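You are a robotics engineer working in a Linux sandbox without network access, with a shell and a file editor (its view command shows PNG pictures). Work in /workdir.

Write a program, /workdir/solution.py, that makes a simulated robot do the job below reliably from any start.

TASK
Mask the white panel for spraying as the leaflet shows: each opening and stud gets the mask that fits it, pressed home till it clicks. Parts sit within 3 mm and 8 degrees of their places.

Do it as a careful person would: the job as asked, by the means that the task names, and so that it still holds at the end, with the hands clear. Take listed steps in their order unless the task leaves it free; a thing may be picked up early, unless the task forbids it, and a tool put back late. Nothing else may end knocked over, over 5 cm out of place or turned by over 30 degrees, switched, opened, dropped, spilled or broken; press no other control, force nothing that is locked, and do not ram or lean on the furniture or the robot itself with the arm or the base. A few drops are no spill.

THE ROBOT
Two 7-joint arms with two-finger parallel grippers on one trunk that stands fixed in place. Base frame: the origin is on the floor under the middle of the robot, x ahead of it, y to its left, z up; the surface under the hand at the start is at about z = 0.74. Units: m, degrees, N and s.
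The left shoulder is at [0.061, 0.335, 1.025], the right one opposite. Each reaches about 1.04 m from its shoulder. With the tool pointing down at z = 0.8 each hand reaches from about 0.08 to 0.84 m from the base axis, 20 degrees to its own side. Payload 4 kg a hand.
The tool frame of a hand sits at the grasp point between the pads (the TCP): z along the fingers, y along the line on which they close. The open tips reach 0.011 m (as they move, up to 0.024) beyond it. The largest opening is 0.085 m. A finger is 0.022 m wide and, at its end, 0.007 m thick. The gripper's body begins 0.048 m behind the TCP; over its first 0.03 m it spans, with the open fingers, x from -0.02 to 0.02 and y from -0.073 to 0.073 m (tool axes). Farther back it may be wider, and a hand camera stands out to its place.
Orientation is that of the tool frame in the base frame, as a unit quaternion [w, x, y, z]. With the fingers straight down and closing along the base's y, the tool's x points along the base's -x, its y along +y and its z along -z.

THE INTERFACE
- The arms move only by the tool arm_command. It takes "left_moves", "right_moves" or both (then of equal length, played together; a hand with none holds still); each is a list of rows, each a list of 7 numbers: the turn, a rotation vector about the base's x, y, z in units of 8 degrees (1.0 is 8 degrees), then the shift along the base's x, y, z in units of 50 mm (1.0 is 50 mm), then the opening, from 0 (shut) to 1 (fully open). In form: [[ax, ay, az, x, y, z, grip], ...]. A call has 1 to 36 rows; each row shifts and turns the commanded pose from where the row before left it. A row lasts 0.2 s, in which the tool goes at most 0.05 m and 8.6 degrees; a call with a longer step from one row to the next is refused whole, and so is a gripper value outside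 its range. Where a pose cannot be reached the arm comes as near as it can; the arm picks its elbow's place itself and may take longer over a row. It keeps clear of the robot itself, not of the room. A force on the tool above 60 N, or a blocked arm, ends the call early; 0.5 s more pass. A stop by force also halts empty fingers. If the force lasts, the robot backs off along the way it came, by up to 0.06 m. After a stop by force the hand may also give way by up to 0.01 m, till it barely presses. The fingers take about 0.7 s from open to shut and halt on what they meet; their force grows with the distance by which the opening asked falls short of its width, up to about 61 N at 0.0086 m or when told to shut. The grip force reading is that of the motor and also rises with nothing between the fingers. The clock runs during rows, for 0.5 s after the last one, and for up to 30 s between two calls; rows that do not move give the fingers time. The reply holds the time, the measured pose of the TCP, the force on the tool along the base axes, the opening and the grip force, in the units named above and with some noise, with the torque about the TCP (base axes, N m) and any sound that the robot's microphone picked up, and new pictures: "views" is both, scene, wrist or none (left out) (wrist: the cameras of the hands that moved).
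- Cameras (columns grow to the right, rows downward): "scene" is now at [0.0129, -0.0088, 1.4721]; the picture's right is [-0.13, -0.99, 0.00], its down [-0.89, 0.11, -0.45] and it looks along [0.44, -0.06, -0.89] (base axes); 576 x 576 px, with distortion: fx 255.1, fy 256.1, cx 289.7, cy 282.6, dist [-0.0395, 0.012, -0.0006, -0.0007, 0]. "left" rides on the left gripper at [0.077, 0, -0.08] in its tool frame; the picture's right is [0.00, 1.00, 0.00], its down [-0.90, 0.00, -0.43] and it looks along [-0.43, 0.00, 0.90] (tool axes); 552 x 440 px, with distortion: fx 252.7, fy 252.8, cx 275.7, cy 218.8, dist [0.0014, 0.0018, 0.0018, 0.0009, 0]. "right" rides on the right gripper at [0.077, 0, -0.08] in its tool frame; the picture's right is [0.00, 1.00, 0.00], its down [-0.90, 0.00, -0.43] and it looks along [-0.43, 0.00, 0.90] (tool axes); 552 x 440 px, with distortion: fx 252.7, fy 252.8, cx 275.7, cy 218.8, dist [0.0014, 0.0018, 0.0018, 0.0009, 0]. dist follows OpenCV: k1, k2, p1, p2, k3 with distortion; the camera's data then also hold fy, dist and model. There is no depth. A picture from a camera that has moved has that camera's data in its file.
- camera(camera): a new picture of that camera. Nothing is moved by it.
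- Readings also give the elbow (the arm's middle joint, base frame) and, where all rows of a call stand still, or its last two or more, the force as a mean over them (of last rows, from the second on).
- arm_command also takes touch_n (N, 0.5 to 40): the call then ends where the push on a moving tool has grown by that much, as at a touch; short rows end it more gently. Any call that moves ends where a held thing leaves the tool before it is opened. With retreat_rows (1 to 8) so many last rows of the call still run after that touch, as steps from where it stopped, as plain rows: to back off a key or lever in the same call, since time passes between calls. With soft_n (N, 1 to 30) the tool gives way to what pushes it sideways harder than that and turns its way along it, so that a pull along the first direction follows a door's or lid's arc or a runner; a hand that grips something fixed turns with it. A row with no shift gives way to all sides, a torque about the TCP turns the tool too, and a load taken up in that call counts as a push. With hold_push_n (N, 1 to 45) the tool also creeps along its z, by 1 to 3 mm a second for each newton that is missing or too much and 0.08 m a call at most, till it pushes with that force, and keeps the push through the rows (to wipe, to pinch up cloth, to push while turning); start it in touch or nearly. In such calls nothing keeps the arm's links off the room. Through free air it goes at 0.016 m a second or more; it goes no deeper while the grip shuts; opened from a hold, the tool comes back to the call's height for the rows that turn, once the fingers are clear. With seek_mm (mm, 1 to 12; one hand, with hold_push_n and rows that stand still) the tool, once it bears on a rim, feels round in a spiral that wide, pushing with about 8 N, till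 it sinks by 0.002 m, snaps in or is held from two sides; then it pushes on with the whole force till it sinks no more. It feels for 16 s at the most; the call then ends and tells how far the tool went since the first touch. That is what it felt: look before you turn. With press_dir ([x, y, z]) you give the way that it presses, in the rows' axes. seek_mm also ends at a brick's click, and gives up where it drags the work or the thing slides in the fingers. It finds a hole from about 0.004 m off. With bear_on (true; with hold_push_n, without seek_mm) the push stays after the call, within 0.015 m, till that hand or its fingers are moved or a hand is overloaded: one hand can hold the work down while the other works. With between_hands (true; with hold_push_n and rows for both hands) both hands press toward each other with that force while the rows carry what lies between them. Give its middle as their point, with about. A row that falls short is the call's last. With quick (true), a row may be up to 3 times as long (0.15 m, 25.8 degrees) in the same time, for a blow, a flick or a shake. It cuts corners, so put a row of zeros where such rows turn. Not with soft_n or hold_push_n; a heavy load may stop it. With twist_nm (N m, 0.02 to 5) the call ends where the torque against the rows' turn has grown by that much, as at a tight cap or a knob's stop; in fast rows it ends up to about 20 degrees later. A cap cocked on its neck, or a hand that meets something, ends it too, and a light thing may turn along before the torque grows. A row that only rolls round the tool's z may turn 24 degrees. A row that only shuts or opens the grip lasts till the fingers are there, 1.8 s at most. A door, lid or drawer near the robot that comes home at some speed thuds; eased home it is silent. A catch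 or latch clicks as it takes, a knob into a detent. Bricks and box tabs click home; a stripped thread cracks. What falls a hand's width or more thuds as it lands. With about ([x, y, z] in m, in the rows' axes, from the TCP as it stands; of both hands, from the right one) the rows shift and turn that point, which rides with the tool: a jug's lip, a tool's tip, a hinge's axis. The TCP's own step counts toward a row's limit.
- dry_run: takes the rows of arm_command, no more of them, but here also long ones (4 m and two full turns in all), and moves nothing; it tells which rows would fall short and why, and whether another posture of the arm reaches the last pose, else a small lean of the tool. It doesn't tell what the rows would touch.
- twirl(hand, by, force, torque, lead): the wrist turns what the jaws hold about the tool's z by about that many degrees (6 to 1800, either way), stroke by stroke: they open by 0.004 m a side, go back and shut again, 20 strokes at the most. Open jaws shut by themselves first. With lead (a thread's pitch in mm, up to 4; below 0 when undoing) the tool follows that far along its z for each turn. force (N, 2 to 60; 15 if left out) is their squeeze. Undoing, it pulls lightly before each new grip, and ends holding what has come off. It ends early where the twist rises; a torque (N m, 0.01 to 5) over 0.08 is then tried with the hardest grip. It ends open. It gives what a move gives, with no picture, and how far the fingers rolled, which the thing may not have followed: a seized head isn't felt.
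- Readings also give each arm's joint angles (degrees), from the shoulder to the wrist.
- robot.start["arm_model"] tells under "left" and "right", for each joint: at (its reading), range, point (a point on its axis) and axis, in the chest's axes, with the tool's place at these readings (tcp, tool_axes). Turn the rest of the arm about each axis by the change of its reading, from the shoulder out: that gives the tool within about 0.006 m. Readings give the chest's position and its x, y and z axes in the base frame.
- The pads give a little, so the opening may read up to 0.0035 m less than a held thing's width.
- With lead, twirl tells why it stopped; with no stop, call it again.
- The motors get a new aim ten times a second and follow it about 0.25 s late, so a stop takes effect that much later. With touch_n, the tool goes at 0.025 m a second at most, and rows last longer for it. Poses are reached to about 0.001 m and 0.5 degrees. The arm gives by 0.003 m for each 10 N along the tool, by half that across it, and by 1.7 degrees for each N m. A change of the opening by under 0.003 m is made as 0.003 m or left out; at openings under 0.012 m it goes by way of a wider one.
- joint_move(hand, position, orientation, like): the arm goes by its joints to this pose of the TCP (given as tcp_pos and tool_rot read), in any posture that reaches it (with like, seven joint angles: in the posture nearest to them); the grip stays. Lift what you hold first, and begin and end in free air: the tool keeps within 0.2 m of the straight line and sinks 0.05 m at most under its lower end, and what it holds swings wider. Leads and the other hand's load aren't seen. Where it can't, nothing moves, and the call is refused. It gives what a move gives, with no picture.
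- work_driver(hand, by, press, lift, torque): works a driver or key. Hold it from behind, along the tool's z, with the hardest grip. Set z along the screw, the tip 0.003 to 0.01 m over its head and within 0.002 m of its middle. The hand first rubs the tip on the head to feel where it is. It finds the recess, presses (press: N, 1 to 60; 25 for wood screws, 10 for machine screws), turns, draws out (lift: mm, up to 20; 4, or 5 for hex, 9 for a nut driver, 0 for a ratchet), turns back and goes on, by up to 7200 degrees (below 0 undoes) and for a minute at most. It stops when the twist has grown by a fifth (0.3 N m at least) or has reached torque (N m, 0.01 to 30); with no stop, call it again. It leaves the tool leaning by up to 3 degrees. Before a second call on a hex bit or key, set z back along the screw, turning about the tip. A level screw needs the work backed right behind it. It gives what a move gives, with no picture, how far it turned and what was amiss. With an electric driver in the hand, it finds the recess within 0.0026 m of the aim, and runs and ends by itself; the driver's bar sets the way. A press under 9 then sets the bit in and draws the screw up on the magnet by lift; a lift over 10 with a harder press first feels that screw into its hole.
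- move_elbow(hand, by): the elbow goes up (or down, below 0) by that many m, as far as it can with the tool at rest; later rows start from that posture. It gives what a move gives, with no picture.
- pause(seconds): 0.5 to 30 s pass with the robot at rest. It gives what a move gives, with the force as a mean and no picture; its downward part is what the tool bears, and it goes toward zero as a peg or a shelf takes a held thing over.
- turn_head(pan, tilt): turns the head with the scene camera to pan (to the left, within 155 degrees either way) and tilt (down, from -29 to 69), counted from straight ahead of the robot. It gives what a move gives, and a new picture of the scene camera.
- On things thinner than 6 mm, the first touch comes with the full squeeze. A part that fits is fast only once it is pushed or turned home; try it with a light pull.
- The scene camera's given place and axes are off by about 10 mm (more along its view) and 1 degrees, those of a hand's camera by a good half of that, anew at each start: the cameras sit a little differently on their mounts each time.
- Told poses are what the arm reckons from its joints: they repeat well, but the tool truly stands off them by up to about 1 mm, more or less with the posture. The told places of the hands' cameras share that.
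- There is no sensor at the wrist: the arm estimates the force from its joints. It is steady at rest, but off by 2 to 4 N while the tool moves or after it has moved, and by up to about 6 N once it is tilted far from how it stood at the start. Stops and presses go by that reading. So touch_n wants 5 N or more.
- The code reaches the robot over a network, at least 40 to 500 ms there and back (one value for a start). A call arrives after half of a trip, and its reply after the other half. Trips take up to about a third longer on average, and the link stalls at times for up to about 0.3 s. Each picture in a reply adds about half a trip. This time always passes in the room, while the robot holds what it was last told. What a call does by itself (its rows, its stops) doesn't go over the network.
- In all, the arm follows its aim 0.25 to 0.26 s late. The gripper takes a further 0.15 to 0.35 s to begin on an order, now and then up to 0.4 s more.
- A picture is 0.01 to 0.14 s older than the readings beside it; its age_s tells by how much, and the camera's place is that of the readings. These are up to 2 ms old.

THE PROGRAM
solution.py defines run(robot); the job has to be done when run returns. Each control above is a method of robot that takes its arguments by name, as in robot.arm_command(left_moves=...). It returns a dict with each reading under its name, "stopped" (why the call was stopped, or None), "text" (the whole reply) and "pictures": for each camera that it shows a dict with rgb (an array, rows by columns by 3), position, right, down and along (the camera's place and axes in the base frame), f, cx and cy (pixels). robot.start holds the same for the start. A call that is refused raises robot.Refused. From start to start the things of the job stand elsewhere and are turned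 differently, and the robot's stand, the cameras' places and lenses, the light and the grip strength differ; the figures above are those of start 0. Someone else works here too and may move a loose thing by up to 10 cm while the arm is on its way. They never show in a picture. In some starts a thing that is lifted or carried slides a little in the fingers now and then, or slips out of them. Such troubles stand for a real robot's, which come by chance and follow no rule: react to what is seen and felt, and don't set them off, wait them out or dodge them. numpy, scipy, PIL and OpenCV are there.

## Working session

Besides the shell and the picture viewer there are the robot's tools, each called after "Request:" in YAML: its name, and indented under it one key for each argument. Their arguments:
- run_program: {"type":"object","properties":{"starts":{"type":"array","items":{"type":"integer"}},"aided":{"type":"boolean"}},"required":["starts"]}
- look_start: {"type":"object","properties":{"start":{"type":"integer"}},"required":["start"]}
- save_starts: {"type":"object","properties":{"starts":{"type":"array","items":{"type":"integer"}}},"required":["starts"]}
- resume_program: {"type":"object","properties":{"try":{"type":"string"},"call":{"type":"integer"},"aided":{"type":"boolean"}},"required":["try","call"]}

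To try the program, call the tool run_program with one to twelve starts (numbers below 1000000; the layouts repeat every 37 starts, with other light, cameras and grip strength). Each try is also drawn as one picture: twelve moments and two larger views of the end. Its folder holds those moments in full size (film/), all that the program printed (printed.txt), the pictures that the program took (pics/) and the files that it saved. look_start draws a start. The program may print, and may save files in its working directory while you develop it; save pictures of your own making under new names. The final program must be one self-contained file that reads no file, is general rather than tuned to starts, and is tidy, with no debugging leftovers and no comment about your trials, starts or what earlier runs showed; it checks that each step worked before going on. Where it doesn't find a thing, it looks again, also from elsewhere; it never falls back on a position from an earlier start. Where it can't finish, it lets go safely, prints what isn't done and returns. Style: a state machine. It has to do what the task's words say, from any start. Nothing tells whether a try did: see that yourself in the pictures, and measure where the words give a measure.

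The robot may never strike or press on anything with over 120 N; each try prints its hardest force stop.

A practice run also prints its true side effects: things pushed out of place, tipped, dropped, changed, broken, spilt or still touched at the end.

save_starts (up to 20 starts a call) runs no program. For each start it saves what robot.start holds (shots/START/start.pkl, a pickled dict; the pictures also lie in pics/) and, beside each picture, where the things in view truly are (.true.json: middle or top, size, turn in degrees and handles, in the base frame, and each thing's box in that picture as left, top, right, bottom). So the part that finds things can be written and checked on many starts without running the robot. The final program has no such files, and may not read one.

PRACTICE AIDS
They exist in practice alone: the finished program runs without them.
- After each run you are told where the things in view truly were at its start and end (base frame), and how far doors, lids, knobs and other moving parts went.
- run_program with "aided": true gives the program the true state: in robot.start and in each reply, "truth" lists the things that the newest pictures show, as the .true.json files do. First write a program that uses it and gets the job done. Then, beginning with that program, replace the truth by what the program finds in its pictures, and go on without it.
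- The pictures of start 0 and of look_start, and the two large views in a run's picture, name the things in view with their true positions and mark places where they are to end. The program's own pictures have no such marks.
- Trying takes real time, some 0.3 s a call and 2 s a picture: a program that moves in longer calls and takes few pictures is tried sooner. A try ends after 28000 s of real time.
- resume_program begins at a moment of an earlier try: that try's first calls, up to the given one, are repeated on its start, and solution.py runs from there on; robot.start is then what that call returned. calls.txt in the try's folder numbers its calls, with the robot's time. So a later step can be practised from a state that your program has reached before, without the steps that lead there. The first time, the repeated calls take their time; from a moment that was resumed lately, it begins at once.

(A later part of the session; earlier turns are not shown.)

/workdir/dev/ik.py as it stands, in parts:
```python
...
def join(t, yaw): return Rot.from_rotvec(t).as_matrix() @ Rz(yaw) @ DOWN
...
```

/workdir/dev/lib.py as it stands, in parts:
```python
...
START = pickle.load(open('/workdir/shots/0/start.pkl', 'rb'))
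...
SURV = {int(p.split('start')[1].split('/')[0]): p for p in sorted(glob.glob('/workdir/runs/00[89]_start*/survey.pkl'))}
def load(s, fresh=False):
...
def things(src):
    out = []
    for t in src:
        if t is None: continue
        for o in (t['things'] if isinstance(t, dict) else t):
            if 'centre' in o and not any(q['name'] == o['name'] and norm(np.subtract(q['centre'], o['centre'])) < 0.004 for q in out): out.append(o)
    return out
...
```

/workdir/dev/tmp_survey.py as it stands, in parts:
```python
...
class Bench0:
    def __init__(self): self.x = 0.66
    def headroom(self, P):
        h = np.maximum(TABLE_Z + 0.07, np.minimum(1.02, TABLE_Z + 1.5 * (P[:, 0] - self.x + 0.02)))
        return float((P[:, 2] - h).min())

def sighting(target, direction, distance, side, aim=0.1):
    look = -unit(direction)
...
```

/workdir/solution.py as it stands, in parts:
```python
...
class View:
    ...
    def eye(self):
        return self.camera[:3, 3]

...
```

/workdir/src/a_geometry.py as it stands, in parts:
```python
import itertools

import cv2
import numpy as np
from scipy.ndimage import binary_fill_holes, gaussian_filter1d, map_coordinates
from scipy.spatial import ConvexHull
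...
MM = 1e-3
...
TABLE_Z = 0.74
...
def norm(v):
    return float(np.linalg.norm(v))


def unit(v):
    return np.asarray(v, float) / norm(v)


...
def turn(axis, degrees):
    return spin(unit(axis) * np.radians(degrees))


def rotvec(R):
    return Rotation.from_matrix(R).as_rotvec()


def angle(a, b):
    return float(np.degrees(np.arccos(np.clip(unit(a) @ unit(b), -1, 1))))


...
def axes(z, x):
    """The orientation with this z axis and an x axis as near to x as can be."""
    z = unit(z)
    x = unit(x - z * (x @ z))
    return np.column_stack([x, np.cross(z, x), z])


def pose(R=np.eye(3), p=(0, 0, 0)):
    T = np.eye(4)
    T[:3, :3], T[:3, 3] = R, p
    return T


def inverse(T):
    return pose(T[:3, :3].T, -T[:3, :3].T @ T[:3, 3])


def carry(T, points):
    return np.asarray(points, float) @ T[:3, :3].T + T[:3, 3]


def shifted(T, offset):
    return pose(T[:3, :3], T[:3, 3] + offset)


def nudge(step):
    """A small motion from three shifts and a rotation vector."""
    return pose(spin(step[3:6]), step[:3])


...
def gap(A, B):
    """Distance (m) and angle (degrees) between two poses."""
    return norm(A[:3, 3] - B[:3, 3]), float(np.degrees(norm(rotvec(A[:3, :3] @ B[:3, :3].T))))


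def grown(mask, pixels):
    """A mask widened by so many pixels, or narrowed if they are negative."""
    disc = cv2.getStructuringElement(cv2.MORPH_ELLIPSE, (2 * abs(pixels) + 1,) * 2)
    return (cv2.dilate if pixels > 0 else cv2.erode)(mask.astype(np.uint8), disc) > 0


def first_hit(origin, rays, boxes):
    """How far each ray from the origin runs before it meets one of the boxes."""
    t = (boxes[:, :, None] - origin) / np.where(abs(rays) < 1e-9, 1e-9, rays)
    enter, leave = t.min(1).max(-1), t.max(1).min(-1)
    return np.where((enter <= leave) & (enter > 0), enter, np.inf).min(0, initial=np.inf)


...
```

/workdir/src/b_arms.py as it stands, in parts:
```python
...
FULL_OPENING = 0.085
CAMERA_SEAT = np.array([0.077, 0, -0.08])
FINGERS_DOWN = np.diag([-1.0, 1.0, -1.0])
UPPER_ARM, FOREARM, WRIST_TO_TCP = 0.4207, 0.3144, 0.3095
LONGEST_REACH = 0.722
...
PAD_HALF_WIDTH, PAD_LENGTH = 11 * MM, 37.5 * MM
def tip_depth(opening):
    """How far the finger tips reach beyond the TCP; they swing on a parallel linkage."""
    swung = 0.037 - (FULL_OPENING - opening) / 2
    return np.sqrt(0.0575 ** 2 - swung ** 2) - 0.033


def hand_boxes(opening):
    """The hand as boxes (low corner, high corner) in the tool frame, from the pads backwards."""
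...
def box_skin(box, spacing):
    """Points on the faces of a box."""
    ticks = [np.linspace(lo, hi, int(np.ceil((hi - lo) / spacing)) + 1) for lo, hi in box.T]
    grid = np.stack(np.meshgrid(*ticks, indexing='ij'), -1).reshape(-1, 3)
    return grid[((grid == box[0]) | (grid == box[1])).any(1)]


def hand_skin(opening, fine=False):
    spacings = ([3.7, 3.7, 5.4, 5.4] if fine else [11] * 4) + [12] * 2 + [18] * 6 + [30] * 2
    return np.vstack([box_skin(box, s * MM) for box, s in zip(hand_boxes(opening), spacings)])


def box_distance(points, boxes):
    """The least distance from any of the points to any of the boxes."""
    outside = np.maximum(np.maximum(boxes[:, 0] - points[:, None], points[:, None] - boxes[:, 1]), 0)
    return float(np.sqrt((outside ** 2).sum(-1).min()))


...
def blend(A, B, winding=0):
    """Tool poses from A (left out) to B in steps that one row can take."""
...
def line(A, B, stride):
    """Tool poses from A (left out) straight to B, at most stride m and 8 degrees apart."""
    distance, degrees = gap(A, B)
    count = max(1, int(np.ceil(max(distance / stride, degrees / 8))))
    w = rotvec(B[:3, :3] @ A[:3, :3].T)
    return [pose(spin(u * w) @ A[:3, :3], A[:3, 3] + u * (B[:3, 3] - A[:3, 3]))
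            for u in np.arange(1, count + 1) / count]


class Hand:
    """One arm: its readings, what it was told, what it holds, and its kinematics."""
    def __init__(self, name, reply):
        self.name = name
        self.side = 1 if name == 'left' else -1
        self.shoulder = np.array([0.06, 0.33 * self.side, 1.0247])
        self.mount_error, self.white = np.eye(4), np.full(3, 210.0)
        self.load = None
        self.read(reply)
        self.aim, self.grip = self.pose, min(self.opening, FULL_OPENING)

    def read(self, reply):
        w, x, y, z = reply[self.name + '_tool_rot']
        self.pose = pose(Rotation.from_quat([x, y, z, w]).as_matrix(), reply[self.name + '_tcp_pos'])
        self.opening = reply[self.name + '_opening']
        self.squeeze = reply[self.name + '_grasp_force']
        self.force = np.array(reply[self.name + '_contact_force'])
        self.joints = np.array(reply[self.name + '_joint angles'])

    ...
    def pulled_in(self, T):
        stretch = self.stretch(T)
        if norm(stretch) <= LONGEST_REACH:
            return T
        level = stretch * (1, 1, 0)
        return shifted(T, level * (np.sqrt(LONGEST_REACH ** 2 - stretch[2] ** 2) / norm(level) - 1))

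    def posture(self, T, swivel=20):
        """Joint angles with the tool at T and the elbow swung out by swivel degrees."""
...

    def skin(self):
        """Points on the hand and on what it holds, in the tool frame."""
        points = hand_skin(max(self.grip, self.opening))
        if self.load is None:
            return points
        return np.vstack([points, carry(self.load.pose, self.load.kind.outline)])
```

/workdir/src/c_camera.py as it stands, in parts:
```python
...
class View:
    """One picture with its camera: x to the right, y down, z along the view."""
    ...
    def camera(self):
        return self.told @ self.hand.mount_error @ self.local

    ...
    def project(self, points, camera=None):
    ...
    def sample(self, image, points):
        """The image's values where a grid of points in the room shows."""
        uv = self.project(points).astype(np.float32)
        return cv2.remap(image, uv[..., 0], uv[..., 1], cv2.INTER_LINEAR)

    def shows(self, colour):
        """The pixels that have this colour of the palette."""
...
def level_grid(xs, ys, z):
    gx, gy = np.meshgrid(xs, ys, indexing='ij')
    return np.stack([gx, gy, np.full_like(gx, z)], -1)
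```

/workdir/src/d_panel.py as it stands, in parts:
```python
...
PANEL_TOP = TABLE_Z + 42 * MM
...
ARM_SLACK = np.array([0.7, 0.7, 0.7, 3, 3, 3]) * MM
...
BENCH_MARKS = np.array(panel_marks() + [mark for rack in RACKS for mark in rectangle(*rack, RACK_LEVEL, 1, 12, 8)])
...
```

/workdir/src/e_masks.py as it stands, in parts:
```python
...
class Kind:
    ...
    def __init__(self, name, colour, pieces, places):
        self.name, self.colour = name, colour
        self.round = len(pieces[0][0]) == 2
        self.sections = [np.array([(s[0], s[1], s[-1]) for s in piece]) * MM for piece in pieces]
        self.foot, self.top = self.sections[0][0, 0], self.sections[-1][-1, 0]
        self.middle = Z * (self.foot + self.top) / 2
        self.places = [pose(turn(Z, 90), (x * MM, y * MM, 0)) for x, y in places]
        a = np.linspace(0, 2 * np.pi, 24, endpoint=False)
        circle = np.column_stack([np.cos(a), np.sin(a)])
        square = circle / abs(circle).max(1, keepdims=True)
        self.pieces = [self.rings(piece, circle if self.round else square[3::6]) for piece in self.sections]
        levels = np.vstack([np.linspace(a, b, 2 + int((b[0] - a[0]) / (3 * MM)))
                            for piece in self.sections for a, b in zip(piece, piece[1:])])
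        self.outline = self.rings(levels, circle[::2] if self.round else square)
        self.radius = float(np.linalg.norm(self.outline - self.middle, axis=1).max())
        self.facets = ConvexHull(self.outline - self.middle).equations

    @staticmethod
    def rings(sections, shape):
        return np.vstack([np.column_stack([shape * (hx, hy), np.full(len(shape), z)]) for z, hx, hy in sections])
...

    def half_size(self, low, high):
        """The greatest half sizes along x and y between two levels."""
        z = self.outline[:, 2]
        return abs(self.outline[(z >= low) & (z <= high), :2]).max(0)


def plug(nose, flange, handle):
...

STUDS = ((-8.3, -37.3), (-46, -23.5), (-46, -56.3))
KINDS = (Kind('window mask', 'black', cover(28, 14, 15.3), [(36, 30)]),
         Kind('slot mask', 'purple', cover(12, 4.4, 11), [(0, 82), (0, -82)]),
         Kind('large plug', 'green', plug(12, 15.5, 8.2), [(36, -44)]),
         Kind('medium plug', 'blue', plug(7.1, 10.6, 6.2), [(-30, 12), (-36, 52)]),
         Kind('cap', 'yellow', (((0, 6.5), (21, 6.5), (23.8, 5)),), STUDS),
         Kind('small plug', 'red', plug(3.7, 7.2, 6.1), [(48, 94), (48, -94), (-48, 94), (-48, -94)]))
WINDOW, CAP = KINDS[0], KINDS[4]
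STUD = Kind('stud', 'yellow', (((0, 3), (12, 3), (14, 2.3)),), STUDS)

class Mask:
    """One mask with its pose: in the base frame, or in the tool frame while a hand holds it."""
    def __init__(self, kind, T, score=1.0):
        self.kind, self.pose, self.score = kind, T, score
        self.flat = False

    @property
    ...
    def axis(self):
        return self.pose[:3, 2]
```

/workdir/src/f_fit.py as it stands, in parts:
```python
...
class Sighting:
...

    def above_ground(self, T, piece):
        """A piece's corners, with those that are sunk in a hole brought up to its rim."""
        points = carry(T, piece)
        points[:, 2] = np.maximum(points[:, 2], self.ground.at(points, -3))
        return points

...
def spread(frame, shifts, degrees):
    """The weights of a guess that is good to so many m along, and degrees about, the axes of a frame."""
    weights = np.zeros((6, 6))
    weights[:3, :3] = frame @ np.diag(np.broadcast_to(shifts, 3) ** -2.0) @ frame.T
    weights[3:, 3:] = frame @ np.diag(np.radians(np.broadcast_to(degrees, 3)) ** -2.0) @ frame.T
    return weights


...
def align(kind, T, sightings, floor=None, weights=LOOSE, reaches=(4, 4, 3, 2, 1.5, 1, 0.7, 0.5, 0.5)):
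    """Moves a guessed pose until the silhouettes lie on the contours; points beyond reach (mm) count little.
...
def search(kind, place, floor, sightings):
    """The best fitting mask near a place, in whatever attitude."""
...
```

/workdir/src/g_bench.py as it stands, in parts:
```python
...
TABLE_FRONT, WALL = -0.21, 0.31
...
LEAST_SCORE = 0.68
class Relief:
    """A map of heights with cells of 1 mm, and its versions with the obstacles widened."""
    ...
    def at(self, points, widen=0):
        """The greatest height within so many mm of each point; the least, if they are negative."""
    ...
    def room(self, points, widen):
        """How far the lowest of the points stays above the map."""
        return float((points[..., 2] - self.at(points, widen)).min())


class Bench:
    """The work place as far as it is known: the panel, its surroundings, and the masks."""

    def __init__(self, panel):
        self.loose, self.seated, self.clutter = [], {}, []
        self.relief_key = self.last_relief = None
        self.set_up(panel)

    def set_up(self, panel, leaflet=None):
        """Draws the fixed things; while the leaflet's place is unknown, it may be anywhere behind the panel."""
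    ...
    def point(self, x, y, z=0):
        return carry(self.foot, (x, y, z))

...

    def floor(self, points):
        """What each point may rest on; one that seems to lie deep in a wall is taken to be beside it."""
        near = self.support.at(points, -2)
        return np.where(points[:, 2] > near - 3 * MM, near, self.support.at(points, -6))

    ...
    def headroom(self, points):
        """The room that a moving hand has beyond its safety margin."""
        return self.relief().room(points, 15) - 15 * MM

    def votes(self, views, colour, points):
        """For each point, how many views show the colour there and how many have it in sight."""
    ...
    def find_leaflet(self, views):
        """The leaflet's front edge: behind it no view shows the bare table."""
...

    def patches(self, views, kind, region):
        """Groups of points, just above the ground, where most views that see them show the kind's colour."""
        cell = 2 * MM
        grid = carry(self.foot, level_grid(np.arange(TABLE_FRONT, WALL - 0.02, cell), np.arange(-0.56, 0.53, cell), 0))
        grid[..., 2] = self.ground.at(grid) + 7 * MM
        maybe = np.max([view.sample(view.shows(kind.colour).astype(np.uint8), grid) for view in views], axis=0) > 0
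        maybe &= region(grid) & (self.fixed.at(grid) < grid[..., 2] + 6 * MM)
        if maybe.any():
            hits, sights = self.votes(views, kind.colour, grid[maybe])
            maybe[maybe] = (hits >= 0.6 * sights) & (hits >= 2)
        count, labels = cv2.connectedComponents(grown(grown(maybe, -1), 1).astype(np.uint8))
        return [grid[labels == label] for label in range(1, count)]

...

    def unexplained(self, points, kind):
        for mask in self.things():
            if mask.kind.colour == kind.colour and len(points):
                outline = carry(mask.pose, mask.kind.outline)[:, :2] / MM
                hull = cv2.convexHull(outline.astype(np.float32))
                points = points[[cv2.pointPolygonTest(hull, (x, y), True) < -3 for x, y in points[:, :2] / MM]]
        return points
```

View /tmp/m.png

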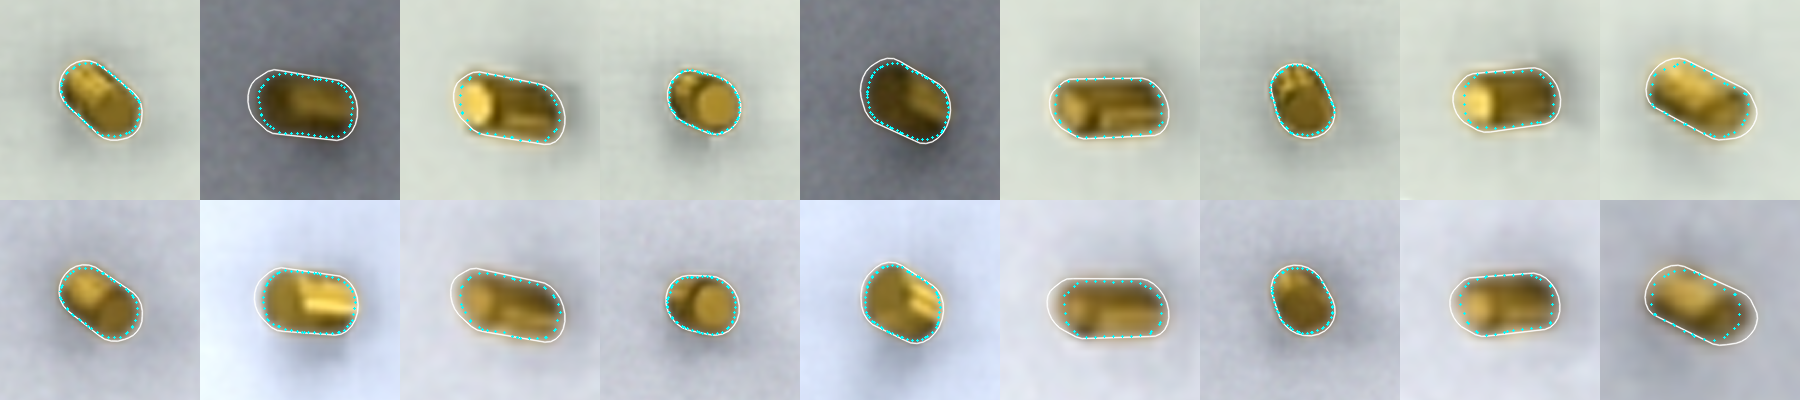

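```bash
cd /workdir && python3 - <<'EOF'
import re
def sub(path, old, new, count=1):
    s=open(path).read()
    assert old in s, (path, old)
    open(path,'w').write(s.replace(old,new,count))
sub('src/a_geometry.py','import itertools\n','import itertools\nfrom collections import namedtuple\nfrom enum import Enum, auto\nfrom functools import lru_cache\n')
sub('src/a_geometry.py','def nudge(step):','''def backed(T, distance):
    """A tool pose drawn back along its own z."""
    return shifted(T, -distance * T[:3, 2])


def nudge(step):''')
sub('src/b_arms.py','''def hand_skin(opening, fine=False):
    spacings = ([3.7, 3.7, 5.4, 5.4] if fine else [11] * 4) + [12] * 2 + [18] * 6 + [30] * 2
    return np.vstack([box_skin(box, s * MM) for box, s in zip(hand_boxes(opening), spacings)])
''','''@lru_cache(None)
def skins(opening_mm):
    spacings = [3.7, 3.7, 5.4, 5.4] + [12] * 2 + [18] * 6 + [30] * 2
    points = [box_skin(box, s * MM) for box, s in zip(hand_boxes(opening_mm * MM), spacings)]
    return np.vstack(points[:4]), np.vstack(points[4:])


def hand_skin(opening):
    """Points on the fingers, and points on the rest of the hand, in the tool frame."""
    return skins(round(min(opening, FULL_OPENING) / MM))
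''')
sub('src/b_arms.py','''        self.aim, self.grip = self.pose, min(self.opening, FULL_OPENING)
''','''        self.grip = min(self.opening, FULL_OPENING)
        self.park = pose(turn(Z, 50 * self.side) @ FINGERS_DOWN, (0.40, 0.40 * self.side, 0.96))
''')
sub('src/b_arms.py','''    def skin(self):
        """Points on the hand and on what it holds, in the tool frame."""
        points = hand_skin(max(self.grip, self.opening))
        if self.load is None:
            return points
        return np.vstack([points, carry(self.load.pose, self.load.kind.outline)])''','''    def skin(self):
        """Points on the hand and on what it holds, in the tool frame."""
        fingers, body = hand_skin(max(self.grip, self.opening))
        held = [] if self.load is None else [carry(self.load.pose, self.load.kind.outline[::3])]
        return np.vstack([fingers[::5], body] + held)

    def grips_something(self):
        return self.grip == 0 and self.opening > 4 * MM''')
sub('src/e_masks.py','STUDS = ((-8.3, -37.3), (-46, -23.5), (-46, -56.3))','STUDS = ((-8, -38), (-46, -24), (-46, -58))')
sub('src/e_masks.py',"(((0, 3), (12, 3), (14, 2.3)),)","(((0, 3), (12, 3)),)")
sub('src/e_masks.py','''        self.facets = ConvexHull(self.outline - self.middle).equations
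''','''        self.facets = ConvexHull(self.outline - self.middle).equations
        self.boxes = np.array([(piece.min(0), piece.max(0)) for piece in self.pieces])
        self.rolls = [pose(turn(Z, roll)) for roll in range(0, 360, 15 if self.round else 180)]
''')
sub('src/e_masks.py','''
    def half_size(self, low, high):
        """The greatest half sizes along x and y between two levels."""
        z = self.outline[:, 2]
        return abs(self.outline[(z >= low) & (z <= high), :2]).max(0)
''','''
    def squared(self, T, across):
        """The same pose; a round mask is rolled until its y axis is as near as can be to a direction."""
        x = np.cross(across, T[:3, 2])
        return pose(axes(T[:3, 2], x), T[:3, 3]) if self.round and norm(x) > 0.05 else T
''')
sub('src/e_masks.py','''        return self.pose[:3, 2]
''','''        return self.pose[:3, 2]

    def turn_over(self):
        self.pose = self.pose @ pose(turn(Y, 180), 2 * self.kind.middle)
''')
EOF
cat > src/h_rig.py <<'EOF'


# ---------------------------------------------------------------- commanding the arms

class Setback(Exception):
    """A step didn't work; the job goes on by recovering from it."""


class Rig:
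    """Both arms behind the robot's interface: plays tracks of poses and finds safe routes."""

    def __init__(self, robot, bench):
        self.robot, self.bench = robot, bench
        self.hands = (Hand('left', robot.start), Hand('right', robot.start))
        self.heard, self.stopped = '', None

    def other(self, hand):
        return self.hands[hand is self.hands[0]]

    def play(self, tracks, rest=2, look=False, **options):
        """Moves hands along their tracks and rests for some rows; returns their views if asked."""
        rows = {hand: self.rows(hand, track) for hand, track in tracks.items()}
        length = max(map(len, rows.values())) + rest
        self.heard = ''
        for first in range(0, length, 36):
            chunk = range(first, min(first + 36, length))
            moves = {hand.name + '_moves': [(own[i] if i < len(own) else [0.0] * 6) + [hand.grip / FULL_OPENING]
                                            for i in chunk] for hand, own in rows.items()}
            if look and chunk.stop == length:
                options['views'] = 'wrist'
            reply = self.robot.arm_command(**moves, **options)
            for hand in self.hands:
                hand.read(reply)
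            self.heard += ' '.join(text for text in reply['text'].splitlines() if text.startswith('heard'))
            self.stopped = reply['stopped']
            if self.stopped:
                return []
        return [View(reply['pictures'].get(hand.name) or self.robot.camera(camera=hand.name)['pictures'][hand.name],
                     hand, self.hands) for hand in tracks if look]

    @staticmethod
    def rows(hand, track):
        steps = [hand.pose]
        for T in track:
            steps += line(steps[-1], T, 0.049)
        return [(np.degrees(rotvec(B[:3, :3] @ A[:3, :3].T)) / 8).tolist() + ((B - A)[:3, 3] / 0.05).tolist()
                for A, B in zip(steps, steps[1:])]

    def set_grip(self, hand, opening):
        hand.grip = float(min(opening, FULL_OPENING))
        self.play({hand: []})

    def glide(self, hand, goal, stride=0.02, **options):
        """Goes straight to the goal; False if the move was stopped."""
        self.play({hand: line(hand.pose, goal, stride)}, **options)
        return not self.stopped

    def settle(self, hand, goal):
        """Goes straight to the goal and takes out what the arm falls short by."""
        for _ in range(3):
            if not self.glide(hand, goal):
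                raise Setback(self.stopped)
            distance, degrees = gap(hand.pose, goal)
            if distance < 0.35 * MM and degrees < 0.5:
                break

    @staticmethod
    def apart(hand, A, other, B):
        """The room between two hands with their tools at A and B."""
        if other.load is not None:
            hand, A, other, B = other, B, hand, A
        return box_distance(carry(inverse(B) @ A, hand.skin()), hand_boxes(max(other.grip, other.opening)))

    def route(self, hand, goal):
        """A track to the goal within the joints' ranges; near the bench it only goes straight up and down."""
        skin = hand.skin()
        start, end = (shifted(T, Z * max(0, -self.bench.headroom(carry(T, skin)))) for T in (hand.pose, goal))
        height = max(start[2, 3], end[2, 3])
        detours = [[]]
        for lift in (0, 0.025, 0.05, 0.09, 0.15, 0.22):
            detours.append([shifted(T, Z * (height + lift - T[2, 3])) for T in (start, end)])
        detours += [[a, shifted(a, -0.12 * X), shifted(b, -0.12 * X), b] for a, b in detours[2:]]
        for detour in detours:
            stops = [start] + detour + [end]
            for winding in (0, 1, -1):
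                track = []
                for i, (A, B) in enumerate(zip(stops, stops[1:])):
                    if not np.allclose(A, B) or i == len(detour) // 2:
                        track += [hand.pulled_in(T) for T in blend(A, B, winding * (i == len(detour) // 2))]
                if self.winds_well(hand, track):
                    halves = [(A + B) / 2 for A, B in zip([start] + track, track)]
                    if all(self.bench.headroom(carry(T, skin)) > -3 * MM for T in track + halves):
                        rise = line(hand.pose, start, 0.025) if start[2, 3] > hand.pose[2, 3] else []
                        return rise + track + (line(end, goal, 0.025) if end[2, 3] > goal[2, 3] else [])
                    break
        return None

    @staticmethod
    def winds_well(hand, track):
        """Whether the wrist's rolls add up along the track to those of its last pose."""
        rolls = np.array([hand.joints] + [hand.posture(T) for T in track])[:, [4, 6]].sum(1)
        steps = (np.diff(rolls) + 180) % 360 - 180
        return abs(rolls[0] + steps.sum() - rolls[-1]) < 90

    def clear_together(self, tracks):
        """Whether the hands keep apart when these tracks are played at once."""
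        a, b = self.hands
        tracks = [[hand.pose] + tracks.get(hand, []) for hand in self.hands]
        least = min(0.035, *(0.8 * self.apart(a, tracks[0][i], b, tracks[1][i]) for i in (0, -1)))
        for i in range(max(map(len, tracks))):
            A, B = (track[min(i, len(track) - 1)] for track in tracks)
            if self.apart(a, A, b, B) <= least:
                return False
        return True

    def timed(self, goals):
        """Tracks to the goals, played at once or one after the other, on which the hands keep apart."""
        tracks = {hand: self.route(hand, goal) for hand, goal in goals.items()}
        if any(track is None for track in tracks.values()):
            raise Setback('no clear way for the arm')
        timings = [tracks]
        for share, (first, second) in itertools.product((0.5, 1), itertools.permutations(tracks, 2)):
            timings.append({**tracks, second: [second.pose] * int(share * len(tracks[first])) + tracks[second]})
        return next(filter(self.clear_together, timings), None)

    def travel(self, goals, look=False):
        """Takes hands to their goals; returns their views if asked."""
        tracks = self.timed(goals)
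        for hand in sorted(goals, key=lambda hand: hand.load is not None):
            aside = None if tracks else self.timed({hand: hand.park})
            if aside:
                self.play(aside)
                tracks = self.timed(goals)
        if tracks is None:
            raise Setback("the hands are in each other's way")
        views = self.play(tracks, look=look)
        if self.stopped:
            raise Setback(self.stopped)
        for hand, goal in goals.items():
            distance, degrees = gap(hand.pose, goal)
            if distance > 0.012 or degrees > 6:
                raise Setback('the %s arm fell short' % hand.name)
        return views
EOF
sed -i 's/    count = max(1, int(np.ceil(max(distance \/ stride, degrees \/ 8))))/    count = max(1, int(np.ceil(max(distance \/ stride, degrees \/ 8.4))))/; s/at most stride m and 8 degrees apart/at most stride m and one row'"'"'s turn apart/' src/b_arms.py
cat > src/i_plan.py <<'EOF'


# ---------------------------------------------------------------- planning: grips, seatings, meetings, viewpoints

STANDOFF = 65 * MM
HOVER = 42 * MM
RELEASE = 8 * MM
STEEPEST_SEATING = 36
MEETING_COST, SETTING_DOWN_COST = 1.0, 8.0
# The gap between a pad and the mask, the gap between a finger and other things (both in mm), and their cost.
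MARGINS = ((4, 3, 0), (2.5, 2, 0.8), (1.5, 1, 2.5))

Pick = namedtuple('Pick', 'cost hand mask grip tool opening')
Seating = namedtuple('Seating', 'cost index place')
Meeting = namedtuple('Meeting', 'cost place grip tool')


class Grip:
    """A way to hold a mask: the point at a level of its axis lies offset from the pads' middle, depth behind their tips."""

    def __init__(self, kind, R, level, offset, depth, cost):
        local = (kind.outline - Z * level * MM) @ R + np.array([offset, 0, -depth]) * MM
        self.width, self.passage = (
            np.ptp(local[(abs(local[:, 0]) < PAD_HALF_WIDTH + margin) & (local[:, 2] < margin), 1])
            for margin in (0, 3 * MM))
        self.tool = pose(R, Z * level * MM - R @ (offset * MM, 0, tip_depth(self.width) - depth * MM))
        self.cost = cost


@lru_cache(None)
def handle_grips(kind):
    """Grips from above the handle, with which a mask can be pressed home."""
    grips = []
    for twist, pitch, lowest in itertools.product((0,) if kind.round else (0, 90), range(-30, 31, 10), (6.5, 9, 11.5, 14)):
        depth = (18 - lowest - 11 * abs(np.sin(np.radians(pitch)))) / np.cos(np.radians(pitch))
        cost = (pitch / 22) ** 2 + ((lowest - 6.5) / 7) ** 2 + twist / 200
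        if depth > 0:
            grips.append(Grip(kind, turn(Z, twist) @ turn(Y, pitch) @ FINGERS_DOWN, 18, 0, depth, cost))
    return grips


@lru_cache(None)
def all_grips(kind):
    """The handle grips, grips across the flange and across the handle from all sides, and grips from end to end."""
    grips = list(handle_grips(kind))
    waist = 3.5 if kind is CAP else 1.5
    for pitch, offset, (depth, cost) in itertools.product(range(-180, 180, 10), (-6.5, 0, 6.5),
                                                          ((7.5, 0), (4.5, 0.2), (2.8, 1.2))):
        for twist in (0,) if kind.round else (0, 90):
            R = turn(Z, twist) @ turn(Y, pitch) @ FINGERS_DOWN
            grips += [Grip(kind, R, level, offset, depth, cost + extra) for level, extra in ((waist, 0), (18, 0.5))]
        if pitch == 0 or not kind.round:
            R = turn(Z, pitch) @ turn(X, 90) @ FINGERS_DOWN
            grips.append(Grip(kind, R, kind.middle[2] / MM, offset, depth - 1.5, cost + 1.5 + abs(offset) / 10))
    return grips


def sighting_pose(target, direction, distance, side, aim=6):
    """The tool pose whose camera sees the target from a direction, with the camera on one side of the hand."""
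    R = axes(-unit(direction), side) @ turn(Y, aim)
    return pose(R, target + distance * unit(direction) - R @ CAMERA_SEAT)


def first_good(options, good):
    """The cheapest of the options that passes a costly test; each begins with its cost."""
    finite = sorted((option for option in options if np.isfinite(option[0])), key=lambda option: option[0])
    return next(filter(good, finite), None)


class Planner:
    """Chooses poses for one kind of mask, with the bench as it stands."""

    def __init__(self, rig, kind):
        self.rig, self.bench, self.kind = rig, rig.bench, kind
        self.seatings, self.sequels = {}, {}

    @staticmethod
    def clears(relief, T, opening, margin, backs=(0,)):
        fingers, body = hand_skin(opening)
        return all(relief.room(carry(backed(T, back * MM), fingers), margin) > 1.2 * MM
                   and relief.room(carry(backed(T, back * MM), body), margin + 4) > 3 * MM for back in backs)

    def seating(self, hand, held):
        """The best free place for a mask that sits at this pose in the hand."""
        tool = inverse(held)
        fingers = carry(tool, hand_skin(0.012)[0])
        if angle(tool[:3, 2], -Z) > STEEPEST_SEATING or not 3.5 * MM < fingers[:, 2].min() < 18 * MM:
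            return None
        width = np.ptp(carry(held, self.kind.pieces[-1])[:, 1])
        options = []
        for index, roll in itertools.product(self.bench.free_places(self.kind), self.kind.rolls):
            place = self.bench.place(self.kind, index) @ roll
            T = place @ tool
            awkward = angle(T[:3, 0] * (1, 1, 0), turn(Z, 35 * hand.side) @ -X) / 120
            options.append(Seating(hand.strain(T) + hand.strain(shifted(T, 0.055 * Z)) + awkward, index, place))
        return first_good(options, lambda seating: self.clears(self.bench.relief(), seating.place @ tool,
                                                               width + RELEASE, 2))

    def seating_with(self, hand, grip):
        if (hand, grip) not in self.seatings:
            self.seatings[hand, grip] = self.seating(hand, inverse(grip.tool))
        return self.seatings[hand, grip]

    @staticmethod
    def fit_together(relative, width, opening, least=2.2 * MM):
        """Whether a taker at this pose in the giver's frame can come and the giver can go without their touching."""
        fingers, body = hand_skin(opening)
        for giver_back, taker_back, giver_opening in ((0, 0, width), (0, 0, width + RELEASE), (0, 0.02, width),
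                                                      (0.015, 0, width + RELEASE)):
            T, boxes = shifted(backed(relative, taker_back), Z * giver_back), hand_boxes(giver_opening)
            if box_distance(carry(T, fingers), boxes) < least or box_distance(carry(T, body), boxes) < 3 * least:
                return False
        return True

    def meeting(self, giver, held, width):
        """Where the other hand best takes a mask over by its handle."""
        kind, taker = self.kind, self.rig.other(giver)
        held = kind.squared(held, Y)
        if angle(held[:3, 2], -Z) < 55 or abs(carry(held, Z * 0.018)[[0, 2]] - (0, 0.005)).max() < 0.012:
            return None
        options = [(grip.cost + self.seating_with(taker, grip).cost, grip, roll @ grip.tool)
                   for grip in handle_grips(kind) if self.seating_with(taker, grip)
                   for roll in kind.rolls[::6 if kind.round else 1]]
        best = None
        for cost, grip, tool in sorted(options, key=lambda option: option[0]):
            if best and best.cost < cost + 0.3:
                break
            if self.fit_together(held @ tool, width, grip.passage + RELEASE):
                found = self.meeting_place(giver, inverse(held), tool)
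                if found and (best is None or cost + found[0] < best.cost):
                    best = Meeting(cost + found[0], found[1], grip, tool)
        return best

    def meeting_place(self, giver, giving, taking):
        """A pose for the mask, low over the bench, at which both hands can hold it."""
        taker = self.rig.other(giver)
        between = unit(giving[:3, 2] - taking[:3, 2])
        down = giving[:3, 2] + taking[:3, 2] - 0.05 * giving[:3, 0]
        own = axes(between, down)
        options = []
        for yaw, lean, height in itertools.product((0, -25, 25), (0, -25, 25), (0.1, 0.14, 0.19)):
            R = turn(Z, yaw) @ turn(Y, lean) @ axes(-giver.side * Y, -Z) @ own.T
            place = pose(R, self.bench.point(-0.1, 0, height))
            strain = giver.strain(place @ giving) + taker.strain(place @ taking)
            options.append((strain + (abs(yaw) + abs(lean)) / 100 + (height - 0.1) * 8, place))
        skin = np.vstack(hand_skin(0.04))[::3]

        def clear(option):
            return all(self.bench.headroom(carry(option[1] @ T, skin)) > 0
                       and np.isfinite(hand.strain(backed(option[1] @ T, STANDOFF)))
                       for hand, T in ((giver, giving), (taker, taking)))

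        return first_good(options, clear)

    def sequel(self, hand, grip):
        """The cost of getting a mask to its place once it is held like this."""
        if (hand, grip) not in self.sequels:
            seating = self.seating_with(hand, grip) if grip in handle_grips(self.kind) else None
            meeting = None if seating else self.meeting(hand, inverse(grip.tool), grip.width)
            self.sequels[hand, grip] = (seating.cost if seating else MEETING_COST + meeting.cost if meeting
                                        else SETTING_DOWN_COST)
        return self.sequels[hand, grip]

    def opening_for(self, mask, grip, tool):
        """The widest opening with which the fingers fit in around a mask, and its cost."""
        relief = self.bench.relief([mask])
        if self.clears(relief, tool, grip.width, 0):
            for beside, margin, cost in MARGINS:
                opening = grip.passage + 2 * beside * MM
                if opening <= FULL_OPENING and self.clears(relief, tool, opening, margin, (0, 12, 30, 65)):
                    return cost, opening
        return np.inf, None

    def pick(self, masks, failures, only_to_move=False):
        """The cheapest way to take up one of the masks; grips like those that have failed count as costly."""
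        best = Pick(np.inf, *[None] * 5)
        for mask in masks:
            for cost, hand, grip, tool in sorted(self.reachable(mask, failures), key=lambda option: option[0]):
                if cost >= best.cost:
                    break
                if cost + self.sequels.get((hand, grip), 0) < best.cost:
                    tightness, opening = self.opening_for(mask, grip, tool)
                    if cost + tightness < best.cost:
                        cost += tightness + hand.strain(tool) + hand.strain(backed(tool, STANDOFF))
                        if cost < best.cost and not only_to_move:
                            cost += self.sequel(hand, grip)
                        if cost < best.cost:
                            best = Pick(cost, hand, mask, grip, tool, opening)
        return best if best.hand else None

    def reachable(self, mask, failures):
        """The grips on a mask that come from above and lie within an arm's length, with their own costs."""
        grips = all_grips(mask.kind)
        frame = mask.kind.squared(mask.pose, np.cross(Z, mask.axis))
        tools = frame @ np.array(mask.kind.rolls)[:, None] @ np.array([grip.tool for grip in grips])
        leans = np.degrees(np.arccos(np.clip(-tools[..., 2, 2], -1, 1)))
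        costs = np.array([grip.cost for grip in grips]) + (leans / 30) ** 2 + 3 * abs(tools[..., 2, 1])
        options = []
        for hand in self.rig.hands:
            stretch = np.linalg.norm(tools[..., :3, 3] - WRIST_TO_TCP * tools[..., :3, 2] - hand.shoulder, axis=-1)
            extra = np.full(costs.shape, max(0, -hand.side * mask.middle[1] - 0.05) / 0.08)
            for failed in failures:
                if failed.hand is hand and norm(failed.mask.middle - mask.middle) < 0.02:
                    extra += 2 * (np.einsum('...ij,ij', tools[..., :3, :3], failed.tool[:3, :3]) > 2.85)
            within = (leans < 47) & (stretch < LONGEST_REACH) & (hand.side * mask.middle[1] > -0.22)
            options += [(costs[i, j] + extra[i, j], hand, grips[j], tools[i, j]) for i, j in np.argwhere(within)]
        return options

    def resting_place(self, hand):
        """The tool pose for laying the held mask on a bare spot of the table that both hands reach."""
        relief, held = self.bench.relief(), hand.load.pose
        spots = carry(self.bench.foot, level_grid(np.arange(-0.16, -0.1, 0.01), np.arange(-0.2, 0.21, 0.01), 0))
        spots = spots.reshape(-1, 3)
        crowding = sum(relief.at(spots, widen) > TABLE_Z + MM for widen in (22, 30, 40))
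        costs = 2 * crowding + np.linalg.norm(spots - self.bench.point(-0.125, 0), axis=1) * 4 + abs(spots[:, 1]) * 4
        fingers, outline = hand_skin(hand.opening)[0], carry(held, self.kind.outline)
        options = []
        for pitch, yaw in itertools.product(range(-45, 46, 5), range(0, 360, 30)):
            R = turn(Z, yaw) @ FINGERS_DOWN @ turn(Y, pitch)
            axis = R @ held[:3, 2]
            lowest = (outline @ R[2]).min()
            fall = max(0, lowest - (fingers @ R[2]).min() + 1.5 * MM)
            cost = 4 * abs(axis[2]) + abs(pitch) / 60 + fall / (3 * MM) + 0.5 * abs(axis[1])
            for i in np.argsort(costs)[:12:3]:
                T = pose(R, spots[i] - (R @ hand.load.middle) * (1, 1, 0) + Z * (fall - lowest))
                options.append((cost + costs[i] + hand.strain(T), T))
        best = first_good(options, lambda option: self.clears(relief, shifted(option[1], MM * Z),
                                                              hand.opening + RELEASE, 3))
        return best and best[1]

    def watching_pose(self, seater, tool, target, attempt):
        """Where the other hand's camera sees, from the side, a mask that hovers at the target."""
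        hand = self.rig.other(seater)
        options = []
        for azimuth, elevation, distance, roll in itertools.product(range(-15, 121, 15), (22, 30, 38, 48),
                                                                    (0.17, 0.21, 0.26), (0, -45, 45, -90, 90)):
            direction = turn(Z, -azimuth * hand.side) @ turn(Y, elevation) @ -X
            T = sighting_pose(target, direction, distance, turn(direction, roll) @ Z)
            askew = abs(min(angle(direction * (1, 1, 0), sign * tool[:3, 1]) for sign in (1, -1)) - 25)
            cost = abs(elevation - 26 - 10 * (attempt % 3)) / 15 + (distance - 0.17) / 0.06 + abs(roll) / 150 + askew / 40
            options.append((cost + hand.strain(T), T, direction))
        skin, boxes = hand.skin(), hand_boxes(seater.opening)

        def good(option):
            _, T, direction = option
            return (self.bench.headroom(carry(T, skin)) > 0
                    and all(self.rig.apart(hand, T, seater, shifted(tool, -Z * drop)) > 0.035 for drop in (0, 0.05))
                    and np.isinf(first_hit(carry(inverse(tool), target), (direction @ tool[:3, :3])[None], boxes)[0]))

        best = first_good(options, good)
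        return best and best[1]


def survey_pose(bench, hand, target, eye, yaw):
    """The easiest pose from which a hand's camera looks at the target about as from the eye."""
    back, skin = unit((hand.shoulder - target) * (1, 1, 0)), hand.skin()
    options = []
    for pull, twist, aim in itertools.product((0, 0.04, 0.08, 0.12, 0.17, 0.23), (0, 15, -15, 30, -30), (6, 17, -6)):
        side = turn(Z, (yaw + twist) * hand.side) @ -X
        T = sighting_pose(target, eye + pull * back - target, norm(eye - target), side, aim)
        options.append((hand.strain(T) + pull / 0.05 + abs(twist) / 30 + abs(aim - 6) / 19, T))
    best = first_good(options, lambda option: bench.headroom(carry(option[1], skin)) > 0)
    return best[1] if best else hand.park
EOF
python3 - <<'EOF'
def sub(path, old, new, count=1):
    s=open(path).read()
    assert old in s, (path, old)
    open(path,'w').write(s.replace(old,new,count))
p='/workdir/src/g_bench.py'
sub(p,'''    def __init__(self, panel):
        self.loose, self.seated, self.clutter = [], {}, []
        self.relief_key = self.last_relief = None
        self.set_up(panel)
''','''    def __init__(self):
        self.loose, self.seated, self.studs, self.clutter = [], {}, [], []
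        self.panel = self.foot = self.fixtures = self.leaflets = self.ground = self.support = None
        self.fixed = Relief(Relief().heights + 0.12)
        self.relief_key = self.last_relief = None
''')
sub(p,'''    def floor(self, points):''','''    def free_places(self, kind):
        return [index for index in range(len(kind.places)) if (kind, index) not in self.seated]

    def register(self, view, held=()):
        """Corrects a view's camera by the panel and the racks; returns how many of their marks agree."""
        solids = [(mask.pose, mask.kind.boxes + [[-1.5 * MM], [1.5 * MM]]) for mask in self.things() + list(held)]
        return register(view, self.panel, BENCH_MARKS, 2 * ARM_SLACK, (4, 2, 1.5), solids)[0]

    def floor(self, points):''')
s=open(p).read()
a=s.index('    def patches(self'); b=s.index('    def unexplained')
s=s[:a]+'''    def patches(self, views, kind):
        """Groups of points, just above the ground, where most views that see them show the kind's colour."""
        cell = 2 * MM
        grid = carry(self.foot, level_grid(np.arange(TABLE_FRONT, WALL - 0.02, cell), np.arange(-0.56, 0.53, cell), 0))
        grid[..., 2] = self.ground.at(grid) + 7 * MM
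        maybe = np.max([view.sample(view.shows(kind.colour).astype(np.uint8), grid) for view in views], axis=0) > 0
        maybe &= self.fixed.at(grid) < grid[..., 2] + 6 * MM
        if maybe.any():
            hits, sights = self.votes(views, kind.colour, grid[maybe])
            maybe[maybe] = (hits >= 0.6 * sights) & (hits >= 2)
        count, labels = cv2.connectedComponents(grown(grown(maybe, -1), 1).astype(np.uint8))
        return [grid[labels == label] for label in range(1, count)]

    def find_masks(self, views):
        """Finds the loose masks anew; other things of their colours become clutter."""
        self.loose, self.clutter = [], []
        for kind in KINDS:
            for points in self.patches(views, kind):
                self.explain(views, kind, points)
            found = sorted((mask for mask in self.loose if mask.kind is kind), key=lambda mask: -mask.score)
            for mask in found[len(self.free_places(kind)):]:
                self.loose.remove(mask)
                self.clutter.append(carry(mask.pose, kind.outline))

    def explain(self, views, kind, points):
        """Fits masks to a patch of colour until little of it is left."""
        for _ in range(4):
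            points = self.unexplained(points, kind)
            if len(points) < (175 if kind is WINDOW else 15):
                return
            middle = points[np.linalg.norm(points - points.mean(0), axis=1).argmin()]
            sightings = self.sightings(views, kind, middle, 2 * kind.radius)
            plausible = len(sightings) > 1 and len(points) < 250 * (kind.radius / 0.018) ** 2
            mask = search(kind, middle, self.floor, sightings) if plausible else None
            if mask is None or mask.score < LEAST_SCORE:
                if middle[2] < PANEL_TOP:
                    self.clutter.append(points + Z * min(0.03, 0.002 * np.sqrt(len(points))))
                return
            if kind is CAP:
                mask.hollow = hollowness(mask, sightings)
                if mask.hollow < 0:
                    mask.turn_over()
            self.loose.append(mask)

'''+s[b:]
open(p,'w').write(s)
sub('/workdir/src/e_masks.py','''        self.flat = False
''','''        self.flat, self.hollow = False, 0.0
''')
sub('/workdir/src/e_masks.py','''2 * self.kind.middle)
''','''2 * self.kind.middle)
        self.hollow = -self.hollow
''')
open('/workdir/src/f_fit.py','a').write('''

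def hollowness(cap, sightings):
    """How strongly the views show a cap's dark bore at its foot rather than at its top."""
    a = np.linspace(0, 2 * np.pi, 24, endpoint=False)
    circle = np.column_stack([np.cos(a), np.sin(a), 0 * a])
    evidence = 0
    for sighting, (level, outward) in itertools.product(sightings, ((CAP.foot, -1), (CAP.top, 1))):
        view = sighting.view
        facing = outward * cap.axis @ unit(view.eye - carry(cap.pose, Z * level))
        if facing > 0.3:
            T = align(CAP, cap.pose, [sighting], None, spread(np.eye(3), 5 * MM, 0.1), (2, 1, 0.5)).pose
            rings = carry(T, Z * level + np.array([1.2, 4.6])[:, None, None] * MM * circle)
            if sighting.in_sight(rings).mean() > 0.8:
                middle, rim = view.sample(view.rgb[..., 0].astype(np.float32), rings)
                darker = np.log((np.median(rim) + 5) / (middle.mean() + 5))
                evidence -= outward * np.clip(darker - 0.12, -0.12, 0.24) / 0.12 * (facing * sighting.scale * MM) ** 2
    return evidence
''')
sub('/workdir/src/f_fit.py','''    def above_ground(self, T, piece):''','''    def in_sight(self, points):
        pixels = self.view.project(points) - self.corner
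        return map_coordinates(self.known, [pixels[..., 1], pixels[..., 0]], order=0)

    def above_ground(self, T, piece):''')
EOF
cat >> dev/lib.py <<'EOF'
class FakeRobot:
    start = START
def scene(s):
    views, panel, hands, t = load(s)
    c = f'/tmp/scene{s}.pkl'; b = Bench(); b.set_up(panel)
    if os.path.exists(c):
        lf, ms, cl = pickle.load(open(c, 'rb')); b.set_up(panel, lf); b.clutter = cl
        for k, T, sc, ho in ms: m = Mask(KINDS[k], T, sc); m.hollow = ho; b.loose.append(m)
    else:
        lf = b.find_leaflet(views); b.set_up(panel, lf); b.find_masks(views)
        pickle.dump((lf, [(KINDS.index(m.kind), m.pose, m.score, m.hollow) for m in b.loose], b.clutter), open(c, 'wb'))
    return Rig(FakeRobot, b), views
EOF
cat > dev/p1.py <<'EOF'
import sys; sys.path.insert(0,'dev')
from lib import *
def desc(g):
    R=g.tool[:3,:3]; return 'pitch %d w %.0f'%(angle(R[:,2],-Z)*np.sign(R[2,0]+1e-9),g.width/MM)+(' E2E' if abs(R[2,1])>.9 else '')
for s in (list(map(int,sys.argv[1:])) or SURV):
    rig,views=scene(s); b=rig.bench
    print('== start',s,b.panel[:2,3].round(3),len(b.loose),'clutter',[(carry(inverse(b.foot),c.mean(0))/MM).round().astype(int).tolist() for c in b.clutter])
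    for kind in KINDS:
        while b.free_places(kind):
            t0=time.time(); P=Planner(rig,kind); ms=[m for m in b.loose if m.kind is kind]
            if not ms: print('none',kind.name); break
            p=P.pick(ms,[])
            if p is None:
                print('NO PICK',kind.name,[((carry(inverse(b.foot),m.middle)/MM).round(),round(angle(m.axis,Z))) for m in ms]); m=ms[0]; i=b.free_places(kind)[0]
            else:
                m=p.mask; held=inverse(p.grip.tool); st=P.seating(p.hand,held); how='direct'
                if not st:
                    mt=P.meeting(p.hand,held,p.grip.width)
                    if mt: st=P.seating_with(rig.other(p.hand),mt.grip); how='meet %.1f z %.2f taker %s'%(mt.cost,mt.place[2,3]-TABLE_Z,desc(mt.grip))
                    else: how='SETDOWN'
                i=st.index if st else b.free_places(kind)[0]
                if p.cost>4 or '-v' in os.environ.get('V',''): print(' %-6s %s tilt %3d | %s cost %.1f lean %2d %s gap %.1f | %s | t %.1f'%(kind.colour,(carry(inverse(b.foot),m.middle)/MM).round().astype(int),angle(m.axis,Z),p.hand.name[0],p.cost,angle(p.tool[:3,2],-Z),desc(p.grip),(p.opening-p.grip.passage)/2/MM,how,time.time()-t0),'%.1f'%m.hollow if kind is CAP else '')
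            b.loose.remove(m); b.seated[kind,i]=Mask(kind,b.place(kind,i))
EOF
V=-v python3 dev/p1.py 2 0
```

```text
== start 2 [ 0.575 -0.099] 13 clutter [[-91, 463, 38], [-85, -411, 38], [-86, -493, 38]]
 black  [-178  203   15] tilt   0 | l cost 0.6 lean  0 pitch 0 w 11 gap 4.0 | direct | t 0.4 
 purple [168 272   8] tilt  96 | l cost 1.9 lean  6 pitch 90 w 31 gap 4.0 | meet 0.6 z 0.10 taker pitch 0 w 11 | t 1.5 
 purple [ 36 296   8] tilt  96 | l cost 10.7 lean  6 pitch 90 w 30 E2E gap 4.0 | SETDOWN | t 0.3 
 green  [-155 -172   17] tilt   0 | r cost 0.1 lean  0 pitch 0 w 17 gap 4.0 | direct | t 0.1 
 blue   [-96  30  10] tilt 100 | r cost 1.1 lean  0 pitch 100 w 21 gap 4.0 | meet 0.1 z 0.10 taker pitch 0 w 13 | t 3.0 
 blue   [-171 -260   10] tilt 100 | r cost 1.4 lean  0 pitch -100 w 21 gap 4.0 | meet 0.1 z 0.10 taker pitch 0 w 13 | t 2.3 
 yellow [-151  -12    7] tilt  89 | r cost 1.6 lean  0 pitch 90 w 13 gap 4.0 | meet 0.4 z 0.10 taker pitch -9 w 13 | t 2.3 0.2
 yellow [ -13 -185   20] tilt  89 | r cost 1.6 lean  0 pitch -90 w 13 gap 4.0 | meet 0.4 z 0.10 taker pitch -9 w 13 | t 1.3 0.3
 yellow [  54 -292    7] tilt  89 | r cost 10.4 lean  0 pitch 90 w 24 E2E gap 4.0 | SETDOWN | t 0.3 0.2
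 red    [-125  -57    7] tilt  91 | r cost 1.5 lean  1 pitch -90 w 14 gap 4.0 | meet 0.3 z 0.10 taker pitch 0 w 13 | t 3.5 
 red    [109 314   7] tilt  91 | l cost 1.6 lean  1 pitch 90 w 14 gap 4.0 | meet 0.4 z 0.10 taker pitch 0 w 13 | t 3.2 
 red    [-72 297   7] tilt  91 | l cost 2.4 lean  1 pitch 90 w 14 gap 2.5 | meet 0.4 z 0.10 taker pitch 0 w 13 | t 2.2 
 red    [-92 125   7] tilt  91 | l cost 8.7 lean  1 pitch -90 w 13 gap 4.0 | SETDOWN | t 1.8 
== start 0 [ 0.624 -0.1  ] 13 clutter [[207, 373, 38], [-90, 463, 38], [-85, -410, 38], [-86, -491, 38]]
 black  [-163  328   16] tilt   0 | l cost 1.1 lean  9 pitch -9 w 31 gap 4.0 | direct | t 0.3 
 purple [-162   66    8] tilt  96 | l cost 1.7 lean  3 pitch -100 w 31 gap 4.0 | meet 0.5 z 0.10 taker pitch 0 w 11 | t 2.3 
 purple [-52 300   8] tilt  96 | l cost 8.7 lean  3 pitch -100 w 22 gap 4.0 | SETDOWN | t 0.8 
 green  [-108 -101   17] tilt   0 | r cost 0.0 lean  0 pitch 0 w 17 gap 4.0 | direct | t 0.1 
 blue   [-170 -348   10] tilt 100 | r cost 1.0 lean  0 pitch -100 w 21 gap 4.0 | meet 0.0 z 0.10 taker pitch 0 w 13 | t 2.1 
 blue   [-144 -198   10] tilt 100 | r cost 8.7 lean  0 pitch -100 w 13 gap 4.0 | SETDOWN | t 1.7 
 yellow [  -1 -172   20] tilt  90 | r cost 1.6 lean  0 pitch -90 w 13 gap 4.0 | meet 0.4 z 0.10 taker pitch -9 w 13 | t 1.9 0.1
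 yellow [-165 -258    7] tilt  90 | r cost 1.8 lean  0 pitch -90 w 13 gap 4.0 | meet 0.6 z 0.10 taker pitch -9 w 13 | t 1.7 0.4
 yellow [-192 -128    7] tilt  89 | r cost 2.0 lean  0 pitch -90 w 13 gap 4.0 | meet 0.8 z 0.10 taker pitch -9 w 13 | t 1.7 0.3
 red    [-164  148    8] tilt  91 | r cost 1.4 lean  1 pitch -90 w 14 gap 4.0 | meet 0.2 z 0.10 taker pitch 0 w 13 | t 3.6 
 red    [ 61 339   8] tilt  91 | l cost 1.4 lean  1 pitch -90 w 14 gap 4.0 | meet 0.2 z 0.10 taker pitch 0 w 13 | t 3.1 
 red    [-184  -34    8] tilt  91 | r cost 1.6 lean  1 pitch -90 w 14 gap 4.0 | meet 0.4 z 0.10 taker pitch -9 w 13 | t 2.6 
 red    [-126   20    8] tilt  91 | l cost 1.8 lean  1 pitch -90 w 14 gap 4.0 | meet 0.2 z 0.10 taker pitch 0 w 13 | t 3.2 
```

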